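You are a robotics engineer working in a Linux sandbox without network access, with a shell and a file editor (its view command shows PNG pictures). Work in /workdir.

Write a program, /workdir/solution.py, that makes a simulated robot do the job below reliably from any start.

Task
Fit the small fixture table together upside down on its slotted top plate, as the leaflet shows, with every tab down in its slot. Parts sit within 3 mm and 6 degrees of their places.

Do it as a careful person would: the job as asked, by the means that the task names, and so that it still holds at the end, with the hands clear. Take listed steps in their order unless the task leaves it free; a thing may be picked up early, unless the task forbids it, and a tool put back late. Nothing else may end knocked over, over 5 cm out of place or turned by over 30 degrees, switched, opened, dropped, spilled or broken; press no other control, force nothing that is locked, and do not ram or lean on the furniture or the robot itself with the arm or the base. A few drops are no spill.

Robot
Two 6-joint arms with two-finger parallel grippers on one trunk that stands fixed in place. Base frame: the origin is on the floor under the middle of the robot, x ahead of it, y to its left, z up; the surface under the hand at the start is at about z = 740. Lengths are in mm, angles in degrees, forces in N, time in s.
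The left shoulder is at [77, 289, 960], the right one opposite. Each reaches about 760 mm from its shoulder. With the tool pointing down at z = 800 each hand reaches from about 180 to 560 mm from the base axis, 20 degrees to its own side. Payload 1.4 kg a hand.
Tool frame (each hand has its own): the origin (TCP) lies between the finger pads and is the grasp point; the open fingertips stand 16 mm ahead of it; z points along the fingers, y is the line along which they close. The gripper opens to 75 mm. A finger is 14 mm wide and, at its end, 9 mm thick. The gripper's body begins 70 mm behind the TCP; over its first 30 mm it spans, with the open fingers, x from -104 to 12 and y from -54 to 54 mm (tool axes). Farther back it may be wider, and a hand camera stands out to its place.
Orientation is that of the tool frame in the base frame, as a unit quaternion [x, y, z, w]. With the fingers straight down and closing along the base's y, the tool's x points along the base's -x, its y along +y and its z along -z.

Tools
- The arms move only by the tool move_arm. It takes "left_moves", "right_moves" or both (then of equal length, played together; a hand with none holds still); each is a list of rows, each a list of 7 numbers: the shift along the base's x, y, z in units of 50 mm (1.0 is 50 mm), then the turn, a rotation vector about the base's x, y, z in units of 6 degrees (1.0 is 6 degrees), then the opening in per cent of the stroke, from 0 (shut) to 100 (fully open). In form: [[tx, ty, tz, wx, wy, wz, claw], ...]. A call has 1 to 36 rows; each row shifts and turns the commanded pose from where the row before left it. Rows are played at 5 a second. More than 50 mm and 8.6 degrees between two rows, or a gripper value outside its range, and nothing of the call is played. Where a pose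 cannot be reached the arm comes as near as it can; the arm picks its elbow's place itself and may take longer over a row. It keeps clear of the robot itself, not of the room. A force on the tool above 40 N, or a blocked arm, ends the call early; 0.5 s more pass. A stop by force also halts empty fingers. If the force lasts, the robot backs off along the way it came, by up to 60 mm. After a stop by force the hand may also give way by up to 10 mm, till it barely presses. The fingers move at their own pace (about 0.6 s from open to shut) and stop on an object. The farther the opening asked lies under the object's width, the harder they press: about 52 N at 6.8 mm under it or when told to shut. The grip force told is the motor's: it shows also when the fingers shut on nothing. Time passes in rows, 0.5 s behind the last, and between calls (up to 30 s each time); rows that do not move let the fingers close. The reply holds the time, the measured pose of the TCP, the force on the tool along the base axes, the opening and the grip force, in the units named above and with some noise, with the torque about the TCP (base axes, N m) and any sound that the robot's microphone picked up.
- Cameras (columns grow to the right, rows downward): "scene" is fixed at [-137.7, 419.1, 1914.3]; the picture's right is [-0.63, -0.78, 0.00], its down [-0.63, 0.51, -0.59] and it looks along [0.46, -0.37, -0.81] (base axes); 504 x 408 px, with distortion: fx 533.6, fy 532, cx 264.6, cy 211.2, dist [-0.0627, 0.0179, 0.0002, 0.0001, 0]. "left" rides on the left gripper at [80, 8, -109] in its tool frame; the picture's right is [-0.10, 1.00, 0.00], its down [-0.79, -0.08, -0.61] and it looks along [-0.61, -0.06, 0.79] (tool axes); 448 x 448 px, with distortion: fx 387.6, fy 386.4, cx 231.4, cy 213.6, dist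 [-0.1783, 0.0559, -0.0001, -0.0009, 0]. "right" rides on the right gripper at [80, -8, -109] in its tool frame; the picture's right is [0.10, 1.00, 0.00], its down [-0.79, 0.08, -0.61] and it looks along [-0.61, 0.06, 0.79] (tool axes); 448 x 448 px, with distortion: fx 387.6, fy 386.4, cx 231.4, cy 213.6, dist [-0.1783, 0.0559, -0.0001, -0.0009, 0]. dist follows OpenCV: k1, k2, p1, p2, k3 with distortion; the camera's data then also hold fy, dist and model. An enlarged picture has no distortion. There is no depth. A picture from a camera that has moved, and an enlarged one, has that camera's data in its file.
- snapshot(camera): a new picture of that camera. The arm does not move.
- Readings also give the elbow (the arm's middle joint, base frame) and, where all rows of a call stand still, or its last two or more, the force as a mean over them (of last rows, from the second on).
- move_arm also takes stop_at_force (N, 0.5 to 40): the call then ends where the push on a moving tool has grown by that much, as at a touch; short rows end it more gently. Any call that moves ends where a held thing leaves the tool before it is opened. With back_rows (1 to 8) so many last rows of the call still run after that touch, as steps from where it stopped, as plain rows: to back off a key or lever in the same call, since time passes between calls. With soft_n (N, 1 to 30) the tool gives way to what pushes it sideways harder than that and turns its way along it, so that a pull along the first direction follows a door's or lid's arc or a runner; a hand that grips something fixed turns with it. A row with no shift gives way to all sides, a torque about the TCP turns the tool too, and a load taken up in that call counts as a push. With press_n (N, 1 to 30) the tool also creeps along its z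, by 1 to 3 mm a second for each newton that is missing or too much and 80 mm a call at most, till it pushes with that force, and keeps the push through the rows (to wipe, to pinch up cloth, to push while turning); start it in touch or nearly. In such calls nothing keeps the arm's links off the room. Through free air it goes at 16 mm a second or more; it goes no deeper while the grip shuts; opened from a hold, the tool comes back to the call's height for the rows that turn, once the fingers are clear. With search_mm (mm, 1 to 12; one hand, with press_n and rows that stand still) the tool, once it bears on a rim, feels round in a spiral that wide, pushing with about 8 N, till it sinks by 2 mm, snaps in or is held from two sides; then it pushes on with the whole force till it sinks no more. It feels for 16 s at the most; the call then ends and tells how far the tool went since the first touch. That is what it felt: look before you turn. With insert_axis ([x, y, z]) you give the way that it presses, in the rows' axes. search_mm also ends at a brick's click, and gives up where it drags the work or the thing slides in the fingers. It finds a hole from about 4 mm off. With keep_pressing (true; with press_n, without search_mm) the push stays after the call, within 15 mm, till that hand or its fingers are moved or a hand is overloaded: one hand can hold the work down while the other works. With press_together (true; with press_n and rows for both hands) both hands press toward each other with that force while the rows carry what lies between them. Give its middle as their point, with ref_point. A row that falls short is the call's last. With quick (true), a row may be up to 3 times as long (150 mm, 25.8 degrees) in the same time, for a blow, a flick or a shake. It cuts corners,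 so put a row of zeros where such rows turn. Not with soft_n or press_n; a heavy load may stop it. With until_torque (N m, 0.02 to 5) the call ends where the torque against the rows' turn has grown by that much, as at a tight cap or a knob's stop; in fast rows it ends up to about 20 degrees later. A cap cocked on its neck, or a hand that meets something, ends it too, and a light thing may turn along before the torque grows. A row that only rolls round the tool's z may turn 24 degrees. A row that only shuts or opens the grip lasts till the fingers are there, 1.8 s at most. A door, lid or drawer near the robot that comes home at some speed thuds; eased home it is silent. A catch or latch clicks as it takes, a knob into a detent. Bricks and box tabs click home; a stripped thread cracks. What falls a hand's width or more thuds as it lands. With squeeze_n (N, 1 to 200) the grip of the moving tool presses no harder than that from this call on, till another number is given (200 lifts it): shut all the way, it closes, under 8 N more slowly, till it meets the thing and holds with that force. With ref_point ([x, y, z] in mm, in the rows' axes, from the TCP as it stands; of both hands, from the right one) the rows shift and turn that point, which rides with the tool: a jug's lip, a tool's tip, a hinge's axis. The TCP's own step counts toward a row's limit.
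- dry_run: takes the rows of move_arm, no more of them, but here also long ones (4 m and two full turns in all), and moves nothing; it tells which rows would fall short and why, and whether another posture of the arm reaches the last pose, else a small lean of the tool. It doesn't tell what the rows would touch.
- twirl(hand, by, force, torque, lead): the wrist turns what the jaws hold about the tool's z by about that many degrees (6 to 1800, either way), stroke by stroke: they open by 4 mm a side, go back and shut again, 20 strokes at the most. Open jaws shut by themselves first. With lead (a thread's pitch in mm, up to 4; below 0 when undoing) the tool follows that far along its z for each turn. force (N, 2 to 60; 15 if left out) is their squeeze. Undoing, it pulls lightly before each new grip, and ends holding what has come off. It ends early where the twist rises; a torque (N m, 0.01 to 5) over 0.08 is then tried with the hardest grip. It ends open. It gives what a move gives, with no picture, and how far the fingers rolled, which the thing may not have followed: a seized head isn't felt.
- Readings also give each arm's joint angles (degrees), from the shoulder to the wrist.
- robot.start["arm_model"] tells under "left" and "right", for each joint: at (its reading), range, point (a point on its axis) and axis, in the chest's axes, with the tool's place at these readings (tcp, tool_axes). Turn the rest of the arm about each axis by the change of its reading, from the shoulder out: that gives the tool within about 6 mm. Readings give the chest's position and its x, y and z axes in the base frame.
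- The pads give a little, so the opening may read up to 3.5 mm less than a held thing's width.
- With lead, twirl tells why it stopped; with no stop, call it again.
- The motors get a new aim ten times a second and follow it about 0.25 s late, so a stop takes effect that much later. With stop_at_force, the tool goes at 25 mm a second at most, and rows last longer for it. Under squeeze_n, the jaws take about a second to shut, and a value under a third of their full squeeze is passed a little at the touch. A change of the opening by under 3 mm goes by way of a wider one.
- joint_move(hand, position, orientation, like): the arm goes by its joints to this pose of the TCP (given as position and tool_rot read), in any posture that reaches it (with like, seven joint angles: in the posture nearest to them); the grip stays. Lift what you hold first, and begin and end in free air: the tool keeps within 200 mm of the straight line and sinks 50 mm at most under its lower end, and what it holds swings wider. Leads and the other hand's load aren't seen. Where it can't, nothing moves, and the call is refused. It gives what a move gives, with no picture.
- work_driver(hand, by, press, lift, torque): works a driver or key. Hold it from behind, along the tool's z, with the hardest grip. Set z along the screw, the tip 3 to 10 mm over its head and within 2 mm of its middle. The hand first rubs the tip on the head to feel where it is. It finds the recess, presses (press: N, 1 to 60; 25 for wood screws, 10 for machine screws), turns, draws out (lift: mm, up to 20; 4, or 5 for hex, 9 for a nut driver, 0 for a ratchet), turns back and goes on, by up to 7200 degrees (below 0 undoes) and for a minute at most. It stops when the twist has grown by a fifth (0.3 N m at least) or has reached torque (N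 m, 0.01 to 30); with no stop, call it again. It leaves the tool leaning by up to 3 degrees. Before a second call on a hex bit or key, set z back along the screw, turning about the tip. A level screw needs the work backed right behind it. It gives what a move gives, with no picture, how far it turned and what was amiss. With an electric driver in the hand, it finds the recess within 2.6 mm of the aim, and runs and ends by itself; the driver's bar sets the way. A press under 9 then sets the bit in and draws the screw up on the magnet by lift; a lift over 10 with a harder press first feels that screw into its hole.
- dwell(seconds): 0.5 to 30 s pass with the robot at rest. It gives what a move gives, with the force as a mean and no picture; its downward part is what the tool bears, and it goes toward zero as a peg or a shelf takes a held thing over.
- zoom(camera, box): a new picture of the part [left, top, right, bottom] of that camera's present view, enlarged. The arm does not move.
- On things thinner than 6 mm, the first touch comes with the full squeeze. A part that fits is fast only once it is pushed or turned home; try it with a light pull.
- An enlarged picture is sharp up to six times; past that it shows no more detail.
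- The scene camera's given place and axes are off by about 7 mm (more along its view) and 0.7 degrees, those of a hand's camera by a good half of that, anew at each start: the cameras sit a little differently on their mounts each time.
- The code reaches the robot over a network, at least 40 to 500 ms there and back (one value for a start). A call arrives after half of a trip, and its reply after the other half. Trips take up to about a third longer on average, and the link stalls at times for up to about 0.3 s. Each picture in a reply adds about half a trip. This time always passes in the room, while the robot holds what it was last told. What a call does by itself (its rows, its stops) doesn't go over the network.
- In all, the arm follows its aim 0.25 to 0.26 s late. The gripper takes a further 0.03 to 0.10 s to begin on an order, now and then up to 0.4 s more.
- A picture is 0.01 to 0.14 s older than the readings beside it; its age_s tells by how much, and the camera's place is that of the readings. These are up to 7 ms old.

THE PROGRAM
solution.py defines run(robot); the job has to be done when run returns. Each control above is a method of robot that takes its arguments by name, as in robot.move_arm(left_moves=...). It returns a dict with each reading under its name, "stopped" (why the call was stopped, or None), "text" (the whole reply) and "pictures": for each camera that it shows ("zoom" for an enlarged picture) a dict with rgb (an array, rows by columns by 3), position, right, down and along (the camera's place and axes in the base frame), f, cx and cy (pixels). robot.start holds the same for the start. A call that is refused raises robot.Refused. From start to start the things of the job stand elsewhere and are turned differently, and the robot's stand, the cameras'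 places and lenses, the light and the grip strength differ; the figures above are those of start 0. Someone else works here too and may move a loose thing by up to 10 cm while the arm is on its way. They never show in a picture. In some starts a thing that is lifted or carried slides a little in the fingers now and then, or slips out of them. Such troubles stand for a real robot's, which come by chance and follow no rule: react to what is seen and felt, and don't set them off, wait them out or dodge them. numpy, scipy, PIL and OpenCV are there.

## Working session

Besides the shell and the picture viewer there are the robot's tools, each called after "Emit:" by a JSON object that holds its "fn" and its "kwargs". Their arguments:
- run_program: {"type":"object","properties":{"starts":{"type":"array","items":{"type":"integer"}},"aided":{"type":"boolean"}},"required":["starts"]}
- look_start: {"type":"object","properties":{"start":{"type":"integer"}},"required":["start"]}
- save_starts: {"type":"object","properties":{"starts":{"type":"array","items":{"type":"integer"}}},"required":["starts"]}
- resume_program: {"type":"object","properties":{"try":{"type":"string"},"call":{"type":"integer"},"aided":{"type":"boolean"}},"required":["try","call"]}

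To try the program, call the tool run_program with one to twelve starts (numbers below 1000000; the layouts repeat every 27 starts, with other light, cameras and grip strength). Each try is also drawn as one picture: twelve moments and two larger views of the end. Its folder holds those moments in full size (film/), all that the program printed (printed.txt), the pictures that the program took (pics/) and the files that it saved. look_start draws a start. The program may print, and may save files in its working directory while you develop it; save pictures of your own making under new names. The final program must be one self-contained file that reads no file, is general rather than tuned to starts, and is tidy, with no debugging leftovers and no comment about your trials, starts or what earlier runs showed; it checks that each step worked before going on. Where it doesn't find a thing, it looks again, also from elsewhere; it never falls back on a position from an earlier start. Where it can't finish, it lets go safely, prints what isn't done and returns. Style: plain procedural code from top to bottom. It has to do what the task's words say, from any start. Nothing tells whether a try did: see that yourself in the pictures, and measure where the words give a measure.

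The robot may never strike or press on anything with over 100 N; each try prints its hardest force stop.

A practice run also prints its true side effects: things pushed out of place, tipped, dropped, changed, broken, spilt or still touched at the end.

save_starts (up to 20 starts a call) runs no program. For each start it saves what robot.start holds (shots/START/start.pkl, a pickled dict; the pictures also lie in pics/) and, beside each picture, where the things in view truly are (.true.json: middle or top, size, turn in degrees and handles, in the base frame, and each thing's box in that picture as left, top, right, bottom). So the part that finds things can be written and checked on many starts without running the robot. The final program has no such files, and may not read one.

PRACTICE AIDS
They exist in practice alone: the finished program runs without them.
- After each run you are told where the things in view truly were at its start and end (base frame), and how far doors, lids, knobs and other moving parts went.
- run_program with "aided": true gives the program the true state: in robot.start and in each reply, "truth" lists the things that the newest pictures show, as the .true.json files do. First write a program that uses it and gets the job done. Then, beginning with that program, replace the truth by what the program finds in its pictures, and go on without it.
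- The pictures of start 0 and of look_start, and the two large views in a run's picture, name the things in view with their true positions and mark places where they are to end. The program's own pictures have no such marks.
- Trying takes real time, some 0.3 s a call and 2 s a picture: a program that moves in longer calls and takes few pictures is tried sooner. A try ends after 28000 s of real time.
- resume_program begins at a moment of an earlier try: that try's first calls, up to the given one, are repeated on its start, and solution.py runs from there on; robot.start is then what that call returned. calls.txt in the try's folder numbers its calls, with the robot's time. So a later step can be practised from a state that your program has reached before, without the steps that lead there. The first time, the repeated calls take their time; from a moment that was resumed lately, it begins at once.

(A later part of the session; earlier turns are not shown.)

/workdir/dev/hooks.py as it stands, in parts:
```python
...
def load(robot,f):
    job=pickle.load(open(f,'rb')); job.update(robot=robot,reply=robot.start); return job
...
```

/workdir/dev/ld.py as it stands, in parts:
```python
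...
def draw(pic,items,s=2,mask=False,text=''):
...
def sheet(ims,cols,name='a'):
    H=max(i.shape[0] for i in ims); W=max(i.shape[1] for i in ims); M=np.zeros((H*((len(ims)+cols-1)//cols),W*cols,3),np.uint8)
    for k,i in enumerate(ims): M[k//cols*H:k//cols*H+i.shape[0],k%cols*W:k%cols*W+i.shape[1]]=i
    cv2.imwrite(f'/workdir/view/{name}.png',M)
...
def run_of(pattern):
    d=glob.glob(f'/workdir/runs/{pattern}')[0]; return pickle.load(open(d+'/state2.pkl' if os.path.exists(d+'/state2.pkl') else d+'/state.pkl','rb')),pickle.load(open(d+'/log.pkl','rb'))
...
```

```bash
cd /workdir; pkill -f plan_rand; sed -n '/FORCED/,$p' runs/056_start216/log.txt | grep -v " plate \|held #\|drag\|inspect" | cut -c1-130 | head -60; cat > /tmp/t.py <<'E'
__name__='x'
exec(open('/workdir/dev/ld.py').read())
ims=[]
for run,ns in (('056_start226',[35,36,37]),('056_start241',[73,74,81])):
    L=run_of(run)[1]
    ims+=[draw(L[n],[(px[::2],(0,0,255)) for t,px in L[n].get('marks',[]) if t in('lying','fallen')],1.4,text=run+' %d'%n) for n in ns]
sheet(ims,3)
E
python3 /tmp/t.py
```

```text
FORCED cross rib right [ 548. -312.] [ 0 -5 18 12  0  0] False
 309.2 MISHAP  forced drop
 318.8 MISHAP  a cross rib is not where it was
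---- call 140 FALLEN cross rib [ 548. -312.  788.] pics 44
 324.4 fallen #44 0.95 [ 545.5 -326.1  769.4    0.    -0.     1.1]
 332.5 plate? #45 1.00 5 [ 1.2 -3.2 -0.1 -0.   0.  -0.1] [2.1 1.5 1.3]
 332.5 lying #45 0.94 [ 547.4 -327.9  768.1    0.     0.     1. ]
 364.0 plate? #46 1.00 7 [ 1.4 -3.6 -0.1 -0.   0.  -0.1] [2.  1.4 1.3]
 364.0 plate? #46 1.00 6 [ 0.3 -3.  -0.  -0.   0.  -0.4] [7.5 3.2 1.3]
 364.0 lying #46 0.95 [ 547.4 -327.6  768.4    0.     0.     1.4]
 394.7 plate? #47 1.00 6 [ 1.5 -3.1 -0.1 -0.  -0.  -0.1] [2.  1.5 1.3]
 394.7 lying #47 0.94 [ 547.4 -327.   768.4    0.     0.     1.6]
 424.9 plate? #48 1.00 6 [ 1.2 -3.4 -0.1 -0.   0.  -0.1] [2.  1.5 1.3]
 424.9 plate? #48 1.00 5 [ 0.5 -2.3 -0.  -0.   0.  -0.3] [9.7 4.3 1.3]
 424.9 lying #48 0.96 [ 548.  -319.6  768.    -0.     0.     9.2]
 451.6 plate? #49 1.00 11 [ 1.5 -3.5 -0.1 -0.   0.  -0.1] [2.1 1.5 1.2]
 451.6 plate? #49 0.38 5 [-4.1  0.1  0.1  0.  -0.  -1. ] [ 7.5 20.   1.3]
 451.6 lying #49 0.94 [ 548.3 -320.8  768.4   -0.     0.     8.5]
 479.5 plate? #50 1.00 11 [ 1.5 -2.8 -0.1 -0.   0.  -0.1] [2.  1.5 1.2]
 479.5 plate? #50 0.40 6 [  2.4 -13.2  -0.1  -0.    0.    0.2] [6.9 2.2 1.3]
 479.5 lying #50 0.95 [ 548.5 -320.4  768.6   -0.     0.     8.3]
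 507.2 plate? #51 1.00 10 [ 1.4 -3.4 -0.1 -0.   0.  -0.1] [2.  1.5 1.2]
 507.2 plate? #51 0.11 7 [ 25.3 -11.5   0.   -0.   -0.   -5.6] [11.1  2.4  1.3]
 507.2 lying #51 0.96 [ 548.2 -321.   768.6   -0.     0.     8.3]
 536.1 plate? #52 1.00 11 [ 1.3 -3.2 -0.1 -0.   0.  -0.1] [2.  1.5 1.2]
 536.1 plate? #52 0.19 8 [  6.3 -11.5  -0.2  -0.    0.   -4.8] [10.6  2.2  1.3]
 536.1 lying #52 0.95 [ 548.3 -321.   768.6   -0.     0.1    8.3]
---- call 233 FALLEN cross rib [ 546. -326.  769.] pics 53
 544.7 fallen #53 0.93 [ 547.2 -319.   769.2   -0.    -0.     8.4]
 554.2 plate? #54 1.00 11 [ 1.1 -2.1 -0.1 -0.  -0.  -0.1] [2.  1.5 1.3]
 554.2 plate? #54 0.44 8 [  0.7 -12.3  -0.1  -0.    0.   -0.1] [7.  2.1 1.3]
 554.2 lying #54 0.96 [ 548.3 -319.7  768.    -0.     0.     8.3]
 582.7 plate? #55 1.00 11 [ 1.2 -3.2 -0.1 -0.   0.  -0.1] [2.  1.5 1.2]
 582.7 plate? #55 0.50 9 [  2.7 -13.8  -0.2  -0.    0.    0.3] [5.9 2.  1.3]
 582.7 lying #55 0.96 [ 548.2 -321.   768.4   -0.     0.     8.1]
 611.2 plate? #56 1.00 10 [ 1.1 -3.7 -0.2 -0.   0.  -0.1] [2.1 1.5 1.2]
 611.2 plate? #56 0.40 6 [  0.5 -13.9  -0.1  -0.    0.   -0.2] [6.9 2.2 1.3]
 611.2 lying #56 0.96 [ 548.2 -321.6  768.3   -0.     0.     7.9]
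 639.6 plate? #57 1.00 9 [ 1.2 -3.4 -0.1 -0.   0.  -0.1] [2.1 1.5 1.2]
 639.6 plate? #57 0.25 5 [  4.4 -12.5  -0.   -0.    0.   -2.5] [12.9  2.7  1.3]
 639.6 lying #57 0.96 [ 548.2 -321.5  768.5   -0.     0.1    7.9]
 668.9 plate? #58 1.00 10 [ 1.3 -3.5 -0.1 -0.   0.  -0.1] [2.1 1.5 1.3]
 668.9 plate? #58 0.11 7 [ 24.8 -11.4   0.   -0.   -0.   -5.8] [11.2  2.4  1.3]
 668.9 lying #58 0.96 [ 548.4 -321.5  768.5   -0.     0.1    7.9]
 699.1 plate? #59 1.00 9 [ 1.2 -3.6 -0.1 -0.   0.  -0.1] [2.1 1.5 1.2]
 699.1 plate? #59 1.00 9 [ 0.9 -3.8 -0.  -0.  -0.  -0.1] [5.8 2.4 1.3]
 699.1 lying #59 0.96 [ 548.2 -321.7  768.5   -0.     0.1    7.8]
 729.3 plate? #60 1.00 9 [ 1.1 -3.2 -0.1 -0.   0.  -0.1] [2.1 1.5 1.2]
 729.3 plate? #60 0.23 5 [ -1.2 -12.3  -0.1  -0.    0.   -1.5] [20.   3.   1.3]
 729.3 lying #60 0.96 [ 548.2 -321.7  768.6   -0.     0.1    7.7]
 740.1 pinch  [0.5 0.5 2.2 0.  0.1 0.2]
 741.1 pinched  [ 1.2 -0.9  1.7 -0.2 -0.4 -0.1] 40.5
 746.8 MISHAP  the right arm was stopped: stopped in row 7 (right hand): the held thing left the tool; the commanded pose is now t
---- call 318 FALLEN cross rib [ 600. -312.  854.] pics 61
 754.0 fallen #61 0.96 [ 546.  -309.2  768.9   -0.    -0.     9.2]
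 763.1 plate? #62 0.85 17 [ 1.1 -2.6  0.1  0.  -0.  -0.2] [1.8 1.3 1.2]
 763.1 plate? #62 0.86 18 [ 0.2 -2.5  0.1  0.  -0.  -0.4] [2.7 1.6 1.3]
 763.1 lying #62 0.95 [ 547.3 -310.3  768.5   -0.     0.     9. ]
 793.1 plate? #63 1.00 11 [ 1.4 -3.6 -0.1 -0.   0.  -0.1] [2.  1.5 1.2]
 793.1 plate? #63 0.25 9 [ 12.7 -13.9  -0.   -0.   -0.   -1.9] [10.8  2.2  1.3]
```

View /workdir/view/a.png

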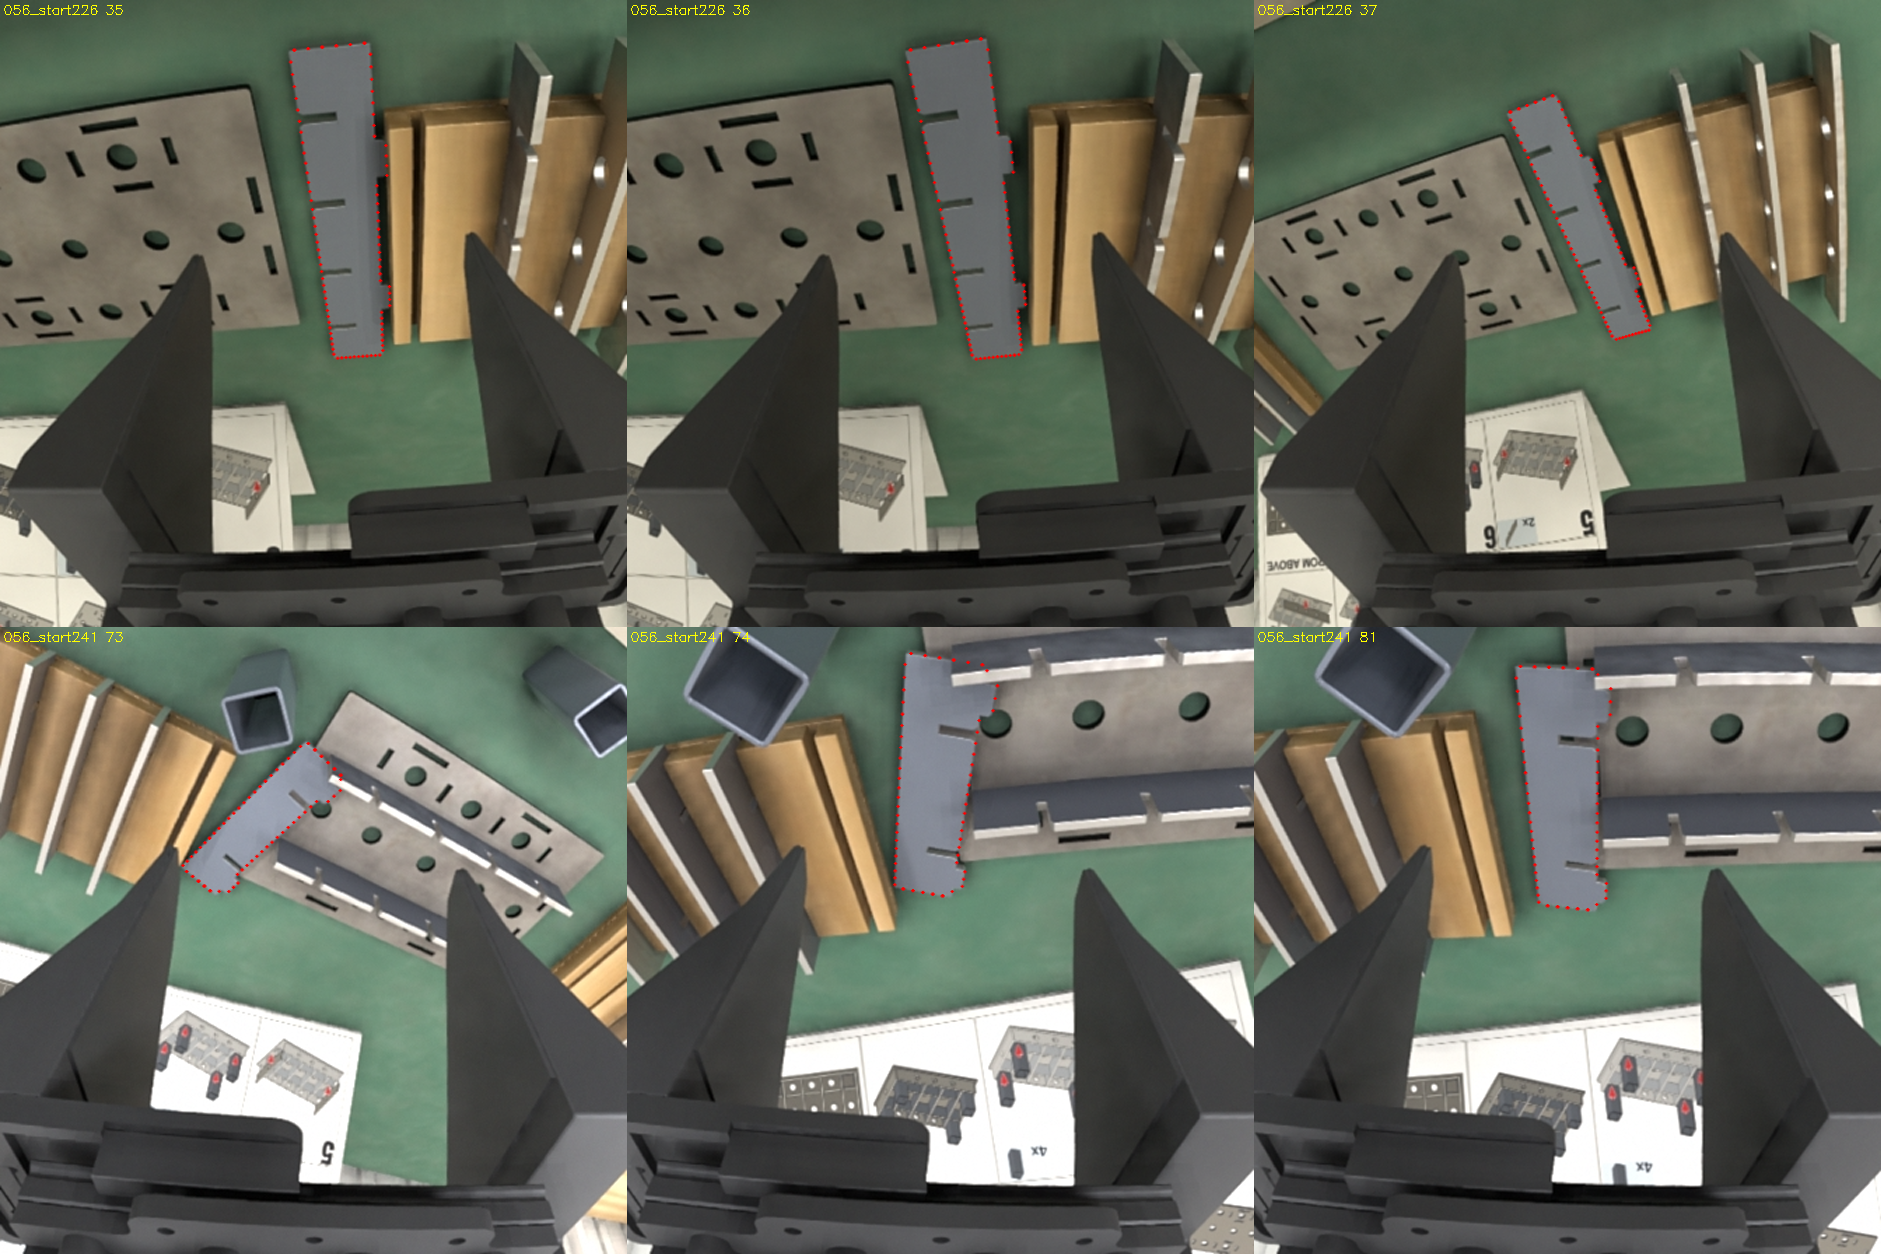

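```bash
cd /workdir; python3 - <<'E'
import glob,re,numpy as np
for f in sorted(glob.glob('runs/05[036]*/log.txt')+glob.glob('runs/04[5-9]*/log.txt')):
    last=None; dr=[]; out=[]
    for l in open(f):
        m=re.findall(r'\[([^\]]*)\]',l)
        if ' lying #' in l and float(l.split()[3])>0.75:
            v=np.array(m[0].split(),float)
            if dr: out.append('w(%.0f,%.0f) n%d tip(%.0f,%.0f) part(%.0f,%.0f,%.0f°)z%.0f'%(*dr[0][0][:2],len(dr),*dr[-1][1][:2],*(v-last)[:2],(v[5]-last[5]+90)%180-90,v[2])); dr=[]
            last=v
        elif ' drag ' in l and len(m)==2: dr.append([np.array(x.split(),float) for x in m])
        elif ' pinched ' in l: out.append('PINCH dz%s w%s'%(m[0].split()[2],l.split()[-1]))
        elif 'FALLEN' in l: out.append('<'+' '.join(l.split()[4:6])+'>')
    if out: print(f[5:-8],'; '.join(out)[:900])
E
cat > /tmp/t.py <<'E'
__name__='x'
exec(open('/workdir/dev/ld.py').read())
ims=[]
for run,ns in (('056_start216',[45,48,62]),):
    L=run_of(run)[1]
    ims+=[draw(L[n],[(px[::2],(0,0,255)) for t,px in L[n].get('marks',[]) if t in('lying','fallen')],1.3,text=run+' %d'%n) for n in ns]
sheet(ims,3)
E
python3 /tmp/t.py
```

```text
045_start2 w(-0,4) n6 tip(-0,8) part(-0,6,0°)z771; PINCH dz-1.5 w45.6
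046_start2 w(0,-18) n6 tip(0,-19) part(-0,-10,0°)z770; w(0,-6) n4 tip(-0,-5) part(-0,-2,0°)z770; w(0,-6) n5 tip(0,-8) part(0,-1,0°)z770; PINCH dz-1.6 w40.7
047_start2 w(0,-16) n7 tip(1,-16) part(0,-8,0°)z770; w(0,-12) n7 tip(0,-7) part(-0,-0,0°)z770; w(0,-12) n7 tip(1,-23) part(0,-3,-0°)z771; w(0,-8) n5 tip(0,-16) part(1,-12,0°)z770; PINCH dz-1.9 w41.2
049_start2 <leg [>; <leg [>; <leg [>; PINCH dz85.9 w0.0
053_start12 <long apron>; w(0,-16) n8 tip(1,-33) part(0,-16,-3°)z770; PINCH dz-2.3 w41.1
053_start2 <leg [>; w(8,9) n5 tip(21,20) part(21,18,-2°)z773; PINCH dz-0.9 w31.2
053_start22 <leg [315.>; PINCH dz0.3 w31.0
053_start3 <short apron>; PINCH dz0.2 w35.4
053_start5 <leg [>; <long apron>; <long apron>
056_start216 <cross rib>; w(-0,8) n5 tip(-0,13) part(0,0,0°)z768; w(-0,8) n5 tip(0,10) part(0,1,0°)z768; w(-0,8) n5 tip(-1,22) part(1,7,8°)z768; w(1,-8) n4 tip(1,-10) part(0,-1,-1°)z768; w(1,-4) n4 tip(0,-6) part(0,0,-0°)z769; w(1,-4) n4 tip(1,-7) part(-0,-1,0°)z769; w(1,-4) n4 tip(0,-6) part(0,0,0°)z769; <cross rib>; w(1,-4) n4 tip(0,-6) part(-0,-1,-0°)z768; w(1,-4) n4 tip(1,-6) part(0,-1,-0°)z768; w(1,-4) n4 tip(0,-5) part(0,0,0°)z768; w(1,-4) n4 tip(0,-5) part(0,0,0°)z768; w(0,-4) n4 tip(0,-5) part(-0,-0,-0°)z768; w(0,-4) n5 tip(1,-9) part(0,0,-0°)z769; PINCH dz1.7 w40.5; <cross rib>; w(2,-16) n4 tip(2,-26) part(2,-13,-11°)z769; w(0,8) n5 tip(1,14) part(0,3,1°)z769; w(0,4) n4 tip(0,5) part(-0,-0,-0°)z769; w(0,4) n4 tip(-0,6) part(0,0,0°)z768; w(0,4) n4 tip(-0,7) part(-1,2,0°)z768; w(0,4) n5 tip(-0,12) part(0,-0,1°)z768; PINCH dz3.8 w0.0; <cross rib>; w(0,4) n4 tip(0,5) part(0,1,0°)z768; w(0,4) n4 
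056_start221 <long apron>; <long apron>; PINCH dz-1.6 w40.8; <long apron>; PINCH dz-0.7 w40.8
056_start225 <long rib>; <long rib>
056_start226 <long rib>; w(-0,-12) n5 tip(-2,-20) part(-1,-7,3°)z747; PINCH dz19.6 w0.1; <long rib>; PINCH dz18.5 w0.0; <long rib>; PINCH dz18.5 w0.0; <long rib>; PINCH dz18.8 w0.0; <long rib>; PINCH dz18.5 w0.0
056_start230 <cross rib>; <cross rib>; PINCH dz-1. w40.9
056_start234 <long apron>; PINCH dz0.4 w40.8
056_start241 <cross rib>; w(2,8) n8 tip(1,5) part(0,2,0°)z754; w(1,4) n8 tip(-0,5) part(-0,0,-0°)z755; w(1,4) n8 tip(-0,5) part(2,1,4°)z754; PINCH dz2.7 w0.2; <cross rib>; w(1,8) n5 tip(2,10) part(3,4,7°)z753; PINCH dz3. w0.0; <cross rib>; w(1,8) n8 tip(-0,6) part(1,-0,0°)z754; w(1,8) n8 tip(-0,6) part(2,-0,0°)z754; <cross rib>; PINCH dz1.5 w0.0; <cross rib>; w(0,12) n5 tip(-1,16) part(0,5,4°)z746; PINCH dz19.9 w0.0
```

View /workdir/view/a.png

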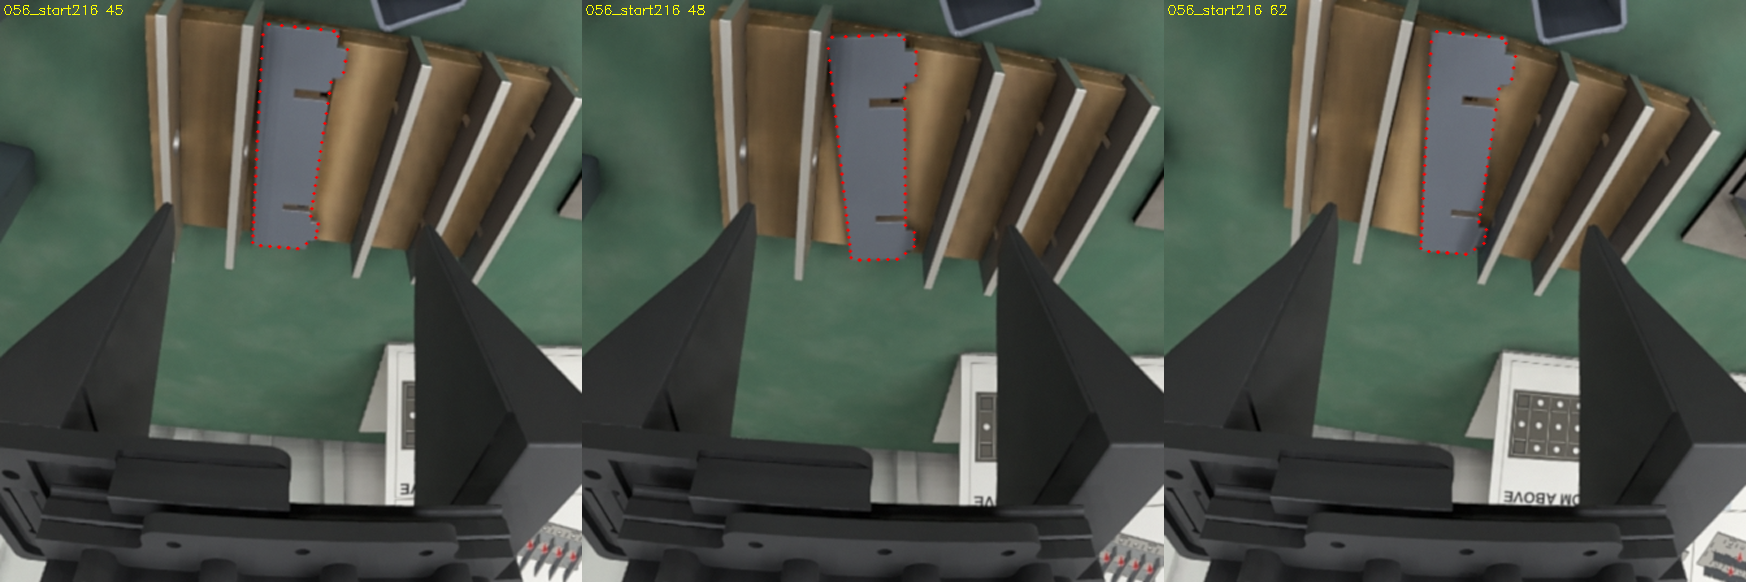

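```bash
cd /workdir; sed -n '/FORCED/,$p' runs/056_start221/log.txt | grep -v " plate\|inspect\|feel" | cut -c1-140 | head -44; awk '$1>750 && $1<790' runs/056_start221/log.txt | grep feel | head -14 | cut -c1-120; cat > /tmp/t.py <<'E'
__name__='x'
exec(open('/workdir/dev/ld.py').read())
L=run_of('056_start221')[1]
ps=[p for p in L if any(t in('offered',) for t,_ in p.get('marks',[]))]
ps+=[L[ps[-1]['n']+1]]
print([p['n'] for p in ps])
sheet([draw(p,[(px[::2],(0,0,255)) for t,px in p.get('marks',[])],1,text='%d'%p['n']) for p in ps],4)
E
python3 /tmp/t.py
```

```text
FORCED long apron left [399. 139.] [ 0 -5 18 12  0  0] True
 573.9 MISHAP  forced drop
 582.6 LAG  [  0.1  -1.8 -13.4   0.1   0.3   0.2]
 585.2 MISHAP  a long apron is not where it was
---- call 270 FALLEN long apron [435. 426. 789.] pics 71
 591.1 fallen #71 0.00 [502.2 577.2 747.8   0.    0.   24. ]
 598.1 fallen #72 0.00 [564.4 409.1 747.8   0.    0.    8. ]
 604.9 fallen #73 0.00 [517.1 557.  747.8  -0.   -0.  -96. ]
 612.4 fallen #74 0.00 [282.4 399.4 747.8   0.    0.  -76. ]
---- call 278 FALLEN long apron [404. 127. 840.] pics 75
 620.4 fallen #75 0.93 [413.1 131.9 788.    0.    0.  -61.8]
 633.1 lying #76 0.83 [414.3 134.3 789.6   0.    0.  -61.7]
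 644.4 pinch  [-0.3 -0.8 -1.5 -0.2  0.1  0. ]
 645.5 pinched  [-2.3 -2.1 -1.6 -0.6  0.6 -0. ] 40.8
 659.1 OFFER  [ 55.8  47.7 116.4 -69.9  97.1  92.3] 40.8 (20, 0.0) [ 433.5 -221.3] False
 664.6 offered #77 0.47 [ 5.5  0.7 -1.3 -1.2  1.4 -0.9]
 667.6 offered #78 0.45 [-17.6  -1.8   1.4  -1.9   5.2   1.6]
 670.7 offered #79 0.37 [-3.8  0.4 -6.  -2.6  5.   0.3]
 670.7 MISHAP  a long apron is not seen in the other hand
---- call 301 FALLEN long apron [413. 132. 788.] pics 80
 697.3 fallen #80 0.95 [415.4 126.2 787.8   0.    0.  -61.3]
 708.6 lying #81 0.92 [417.2 126.8 788.5   0.    0.1 -61.2]
 719.6 pinch  [ 1.3 -0.4 -0.7  0.   0.   0.2]
 720.6 pinched  [-0.8 -0.9 -0.7 -0.3  0.6  0.1] 40.8
 734.5 OFFER  [ 55.6  47.6 116.3 -69.6  96.6  92.3] 40.8 (20, 0.0) [ 433.5 -221.3] False
 740.0 offered #82 0.81 [ 3.   1.8  0.1 -0.6 -0.3  0.4]
 746.5 above  [ 1.1 -0.1  7.8 -0.2 -1.  -0.1]
 748.0 above2  [ 0.9 -0.3  5.5 -0.  -0.6 -0.2]
 750.1 grasp  [-0.7  0.3  0.5  0.   0.1 -0.2] 4.4
 750.1 held #83 0.40 52 [ 0.  -0.4  0.  -0.  -0.   0.6]
 824.6 MISHAP  a long apron does not go into a groove
 897.6 MISHAP  a long apron does not go into a groove
---- call 429
 964.4 MOVE  long apron left (20, 0.0) [430.7 378. ] [472.6  84.6] seat 
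 993.0 above  [-0.5 -0.1  2.   0.3 -0.3 -0.3]
 994.9 grasp  [ 1.4  0.1  0.3  0.3 -0.  -0.1] 4.0
 994.9 held #101 0.85 111 [-0.  -0.1  0.  -0.   0.  -0.1]
1002.1 held #102 0.95 123 [-0.  -0.2 -0.   0.   0.   0.1]
1014.8 held #103 0.99 129 [ 0.  -0.1 -0.   0.  -0.   0. ]
1014.8   SEEN  [-0.3 -0.2  2.7 -0.5 -0.2  0.1]
1020.1   TUG  6.1 z 2.6
1028.2 seat #104 1.00 116 [-0.1  0.1  0.1 -0.   0.3  0. ]
---- call 454
1028.2 MOVE  long apron right (20, 0.0) [ 431.1 -141.5] [321.4  93.7] seat 
 765.5   feel  [ 0.  -7.  27.3 -3.   3.2  0. ] -> [ 9.4 -0.1 35.3 -1.3  1.1  0. ]
 767.7   feel  [ 0.  -7.  17.3 -3.   3.2  0. ] -> [ 8.2 -0.  31.9 -1.5  1.5  0.1]
 770.8   feel  [ 0.   2.  31.9 -3.   3.2  0. ] -> [ 6.6  6.4 33.7 -2.1  1.9  0.7]
 773.8   feel  [ 0.  0. 36.  0.  0.  0.] -> [ 5.5  3.1 35.2 -0.2 -0.3 -0.1]
 775.4   feel  [ 0.   7.  27.3  3.  -3.2  0. ] -> [ 6.2  5.2 33.8  2.  -4.1  0.1]
 777.6   feel  [ 0.   7.  17.3  3.  -3.2  0. ] -> [ 6.6  4.9 31.8  2.1 -4.5  0. ]
 780.7   feel  [ 0.  -2.  31.8  3.  -3.2  0. ] -> [ 7.3 -1.2 33.3  2.5 -4.6  0.5]
 782.0   feel  [ 0.   0.8 31.3  0.  -1.   0. ] -> [ 5.4  3.4 33.3  0.4 -2.   0.3]
 784.2   feel  [ 0.   0.8 31.3  0.   0.   0. ] -> [ 4.9  5.5 32.9  0.6 -1.   0.4]
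 786.3   feel  [ 0.   0.8 30.9  0.   0.   0. ] -> [ 5.2  0.3 32.6 -0.1 -1.  -0.3]
 787.8   feel  [0.  0.8 0.  0.  0.  0. ] -> [ 5.9  2.5 29.2  0.1 -1.2  0.1]
[77, 78, 79, 82, 83]
```

View /workdir/view/a.png

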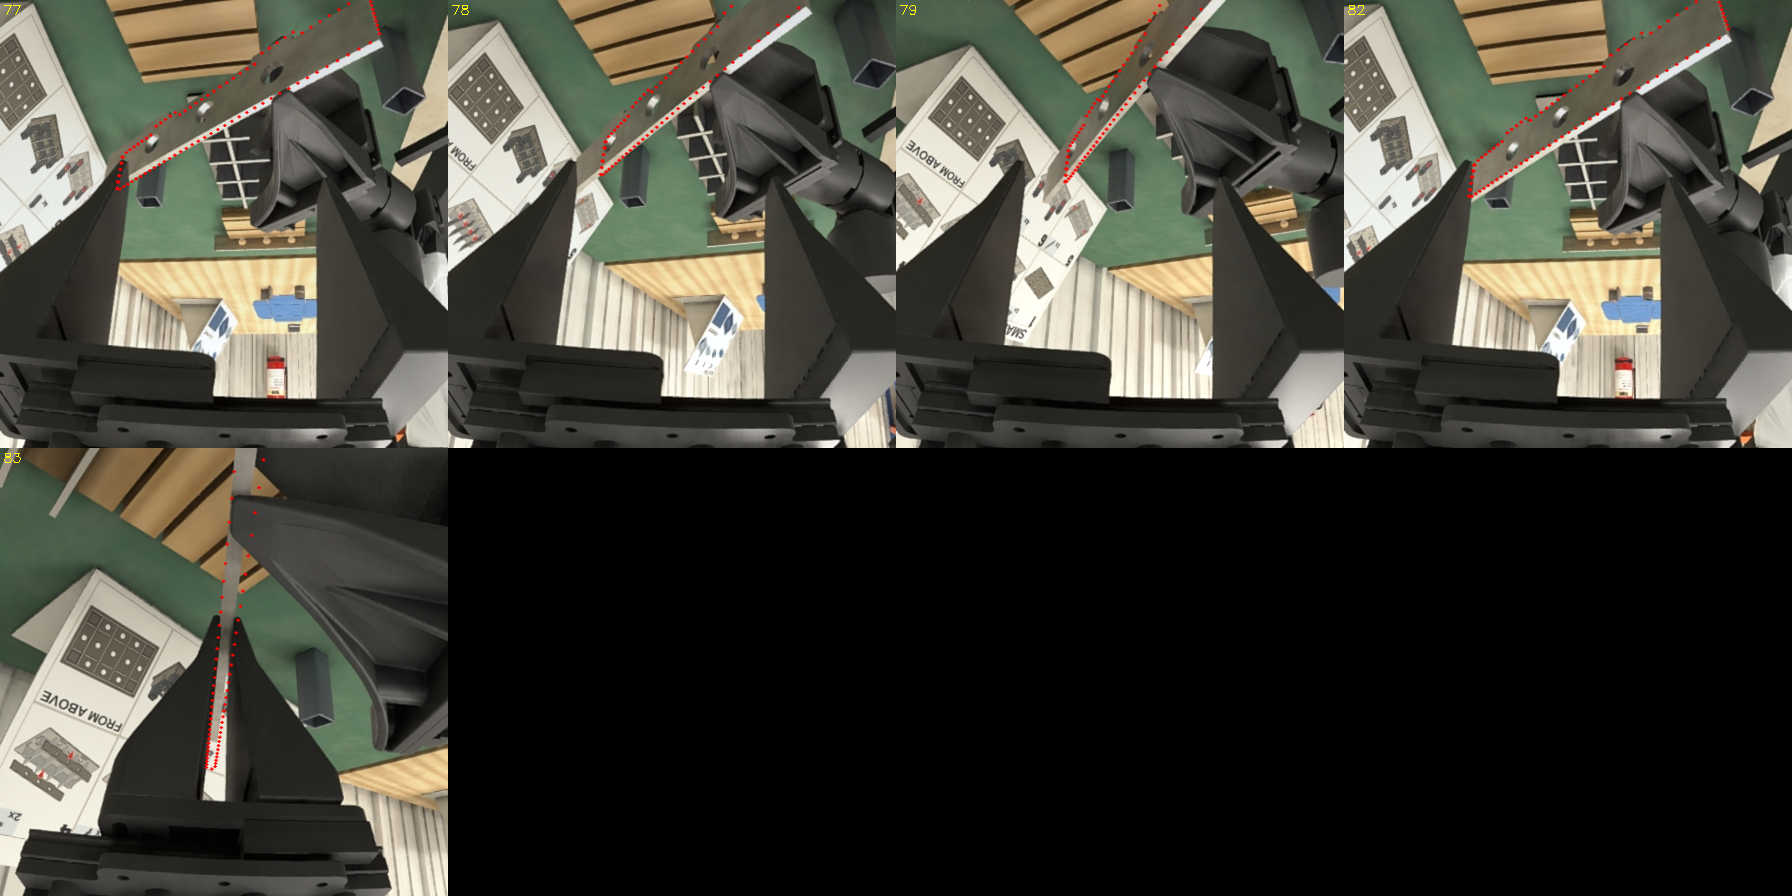

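```bash
cd /workdir; ls runs/056_start221/film runs/056_start221/pics | head -30; awk '$1>826 && $1<965' runs/056_start221/log.txt | grep feel | awk 'NR%4==2' | head -14 | cut -c1-120; python3 - <<'E'
import json,glob
for f in glob.glob('shots/5/pics/*scene*.true.json'):
    for t in json.load(open(f))['things']:
        if t['name'] not in('cross rib','long rib','long apron','short apron'): print(t['name'],t['centre'],t.get('size'),t.get('yaw'))
E
```

```text
runs/056_start221/film:
00_0s.png
01_56s.png
02_114s.png
03_211s.png
04_265s.png
05_367s.png
06_455s.png
07_633s.png
08_786s.png
09_1102s.png
10_1294s.png
11_1466s.png

runs/056_start221/pics:
000_left.json
000_left.png
000_right.json
000_right.png
000_scene.json
000_scene.png
004_left.json
004_left.png
006_left.json
006_left.png
008_left.json
008_left.png
011_left.json
011_left.png
013_left.json
 833.0   feel  [ 0.  -7.  17.3 -3.   3.2  0. ] -> [ 0.2 -1.1 21.3 -2.4  3.1  0.4]
 841.6   feel  [ 0.   1.3 14.   0.   0.   0. ] -> [-1.7  1.5 16.3 -0.5  0.3  0.2]
 850.4   feel  [ 0.   7.  17.3  3.  -3.2  0. ] -> [-3.   0.7 17.7  1.4 -2.6  0.3]
 859.1   feel  [ 0.  -1.6 13.7  0.   0.   0. ] -> [-2.6 -2.5 15.3 -0.5  0.7 -0. ]
 867.5   feel  [ 0.  -7.  17.3 -3.  -3.2  0. ] -> [-0.1 -2.2 19.7 -2.  -3.   0.2]
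 876.1   feel  [ 0.   0.1 13.6  0.   0.   0. ] -> [-2.4  2.  15.7 -0.   0.5  0.4]
 884.5   feel  [ 0.   7.  17.3  3.   3.2  0. ] -> [-2.8  0.9 19.7  1.5  3.6  0.3]
 893.1   feel  [ 0.  -1.6 13.9  0.   0.   0. ] -> [-2.2 -3.  15.8 -0.5  0.5  0.1]
 906.0   feel  [ 0.  -7.  17.3 -3.   3.2  0. ] -> [ 4.6 -2.8 30.1 -2.3  2.3 -0. ]
 914.7   feel  [ 0.   0.3 13.3  0.   0.   0. ] -> [-8.3  0.7 15.5 -0.5  1.4  0.2]
square leg [245.0, -306.0, 785.0] [32.0, 32.0, 90.0] 52.0
square leg [552.0, 99.0, 785.0] [32.0, 32.0, 90.0] -91.0
square leg [360.0, -425.0, 785.0] [32.0, 32.0, 90.0] 119.0
square leg [239.0, -73.0, 785.0] [32.0, 32.0, 90.0] 59.0
drive roll [309.0, -525.0, 746.0] [40.0, 40.0, 12.0] -90.0
pressure arm [396.0, -550.0, 754.0] [81.0, 40.0, 28.0] -86.0
```

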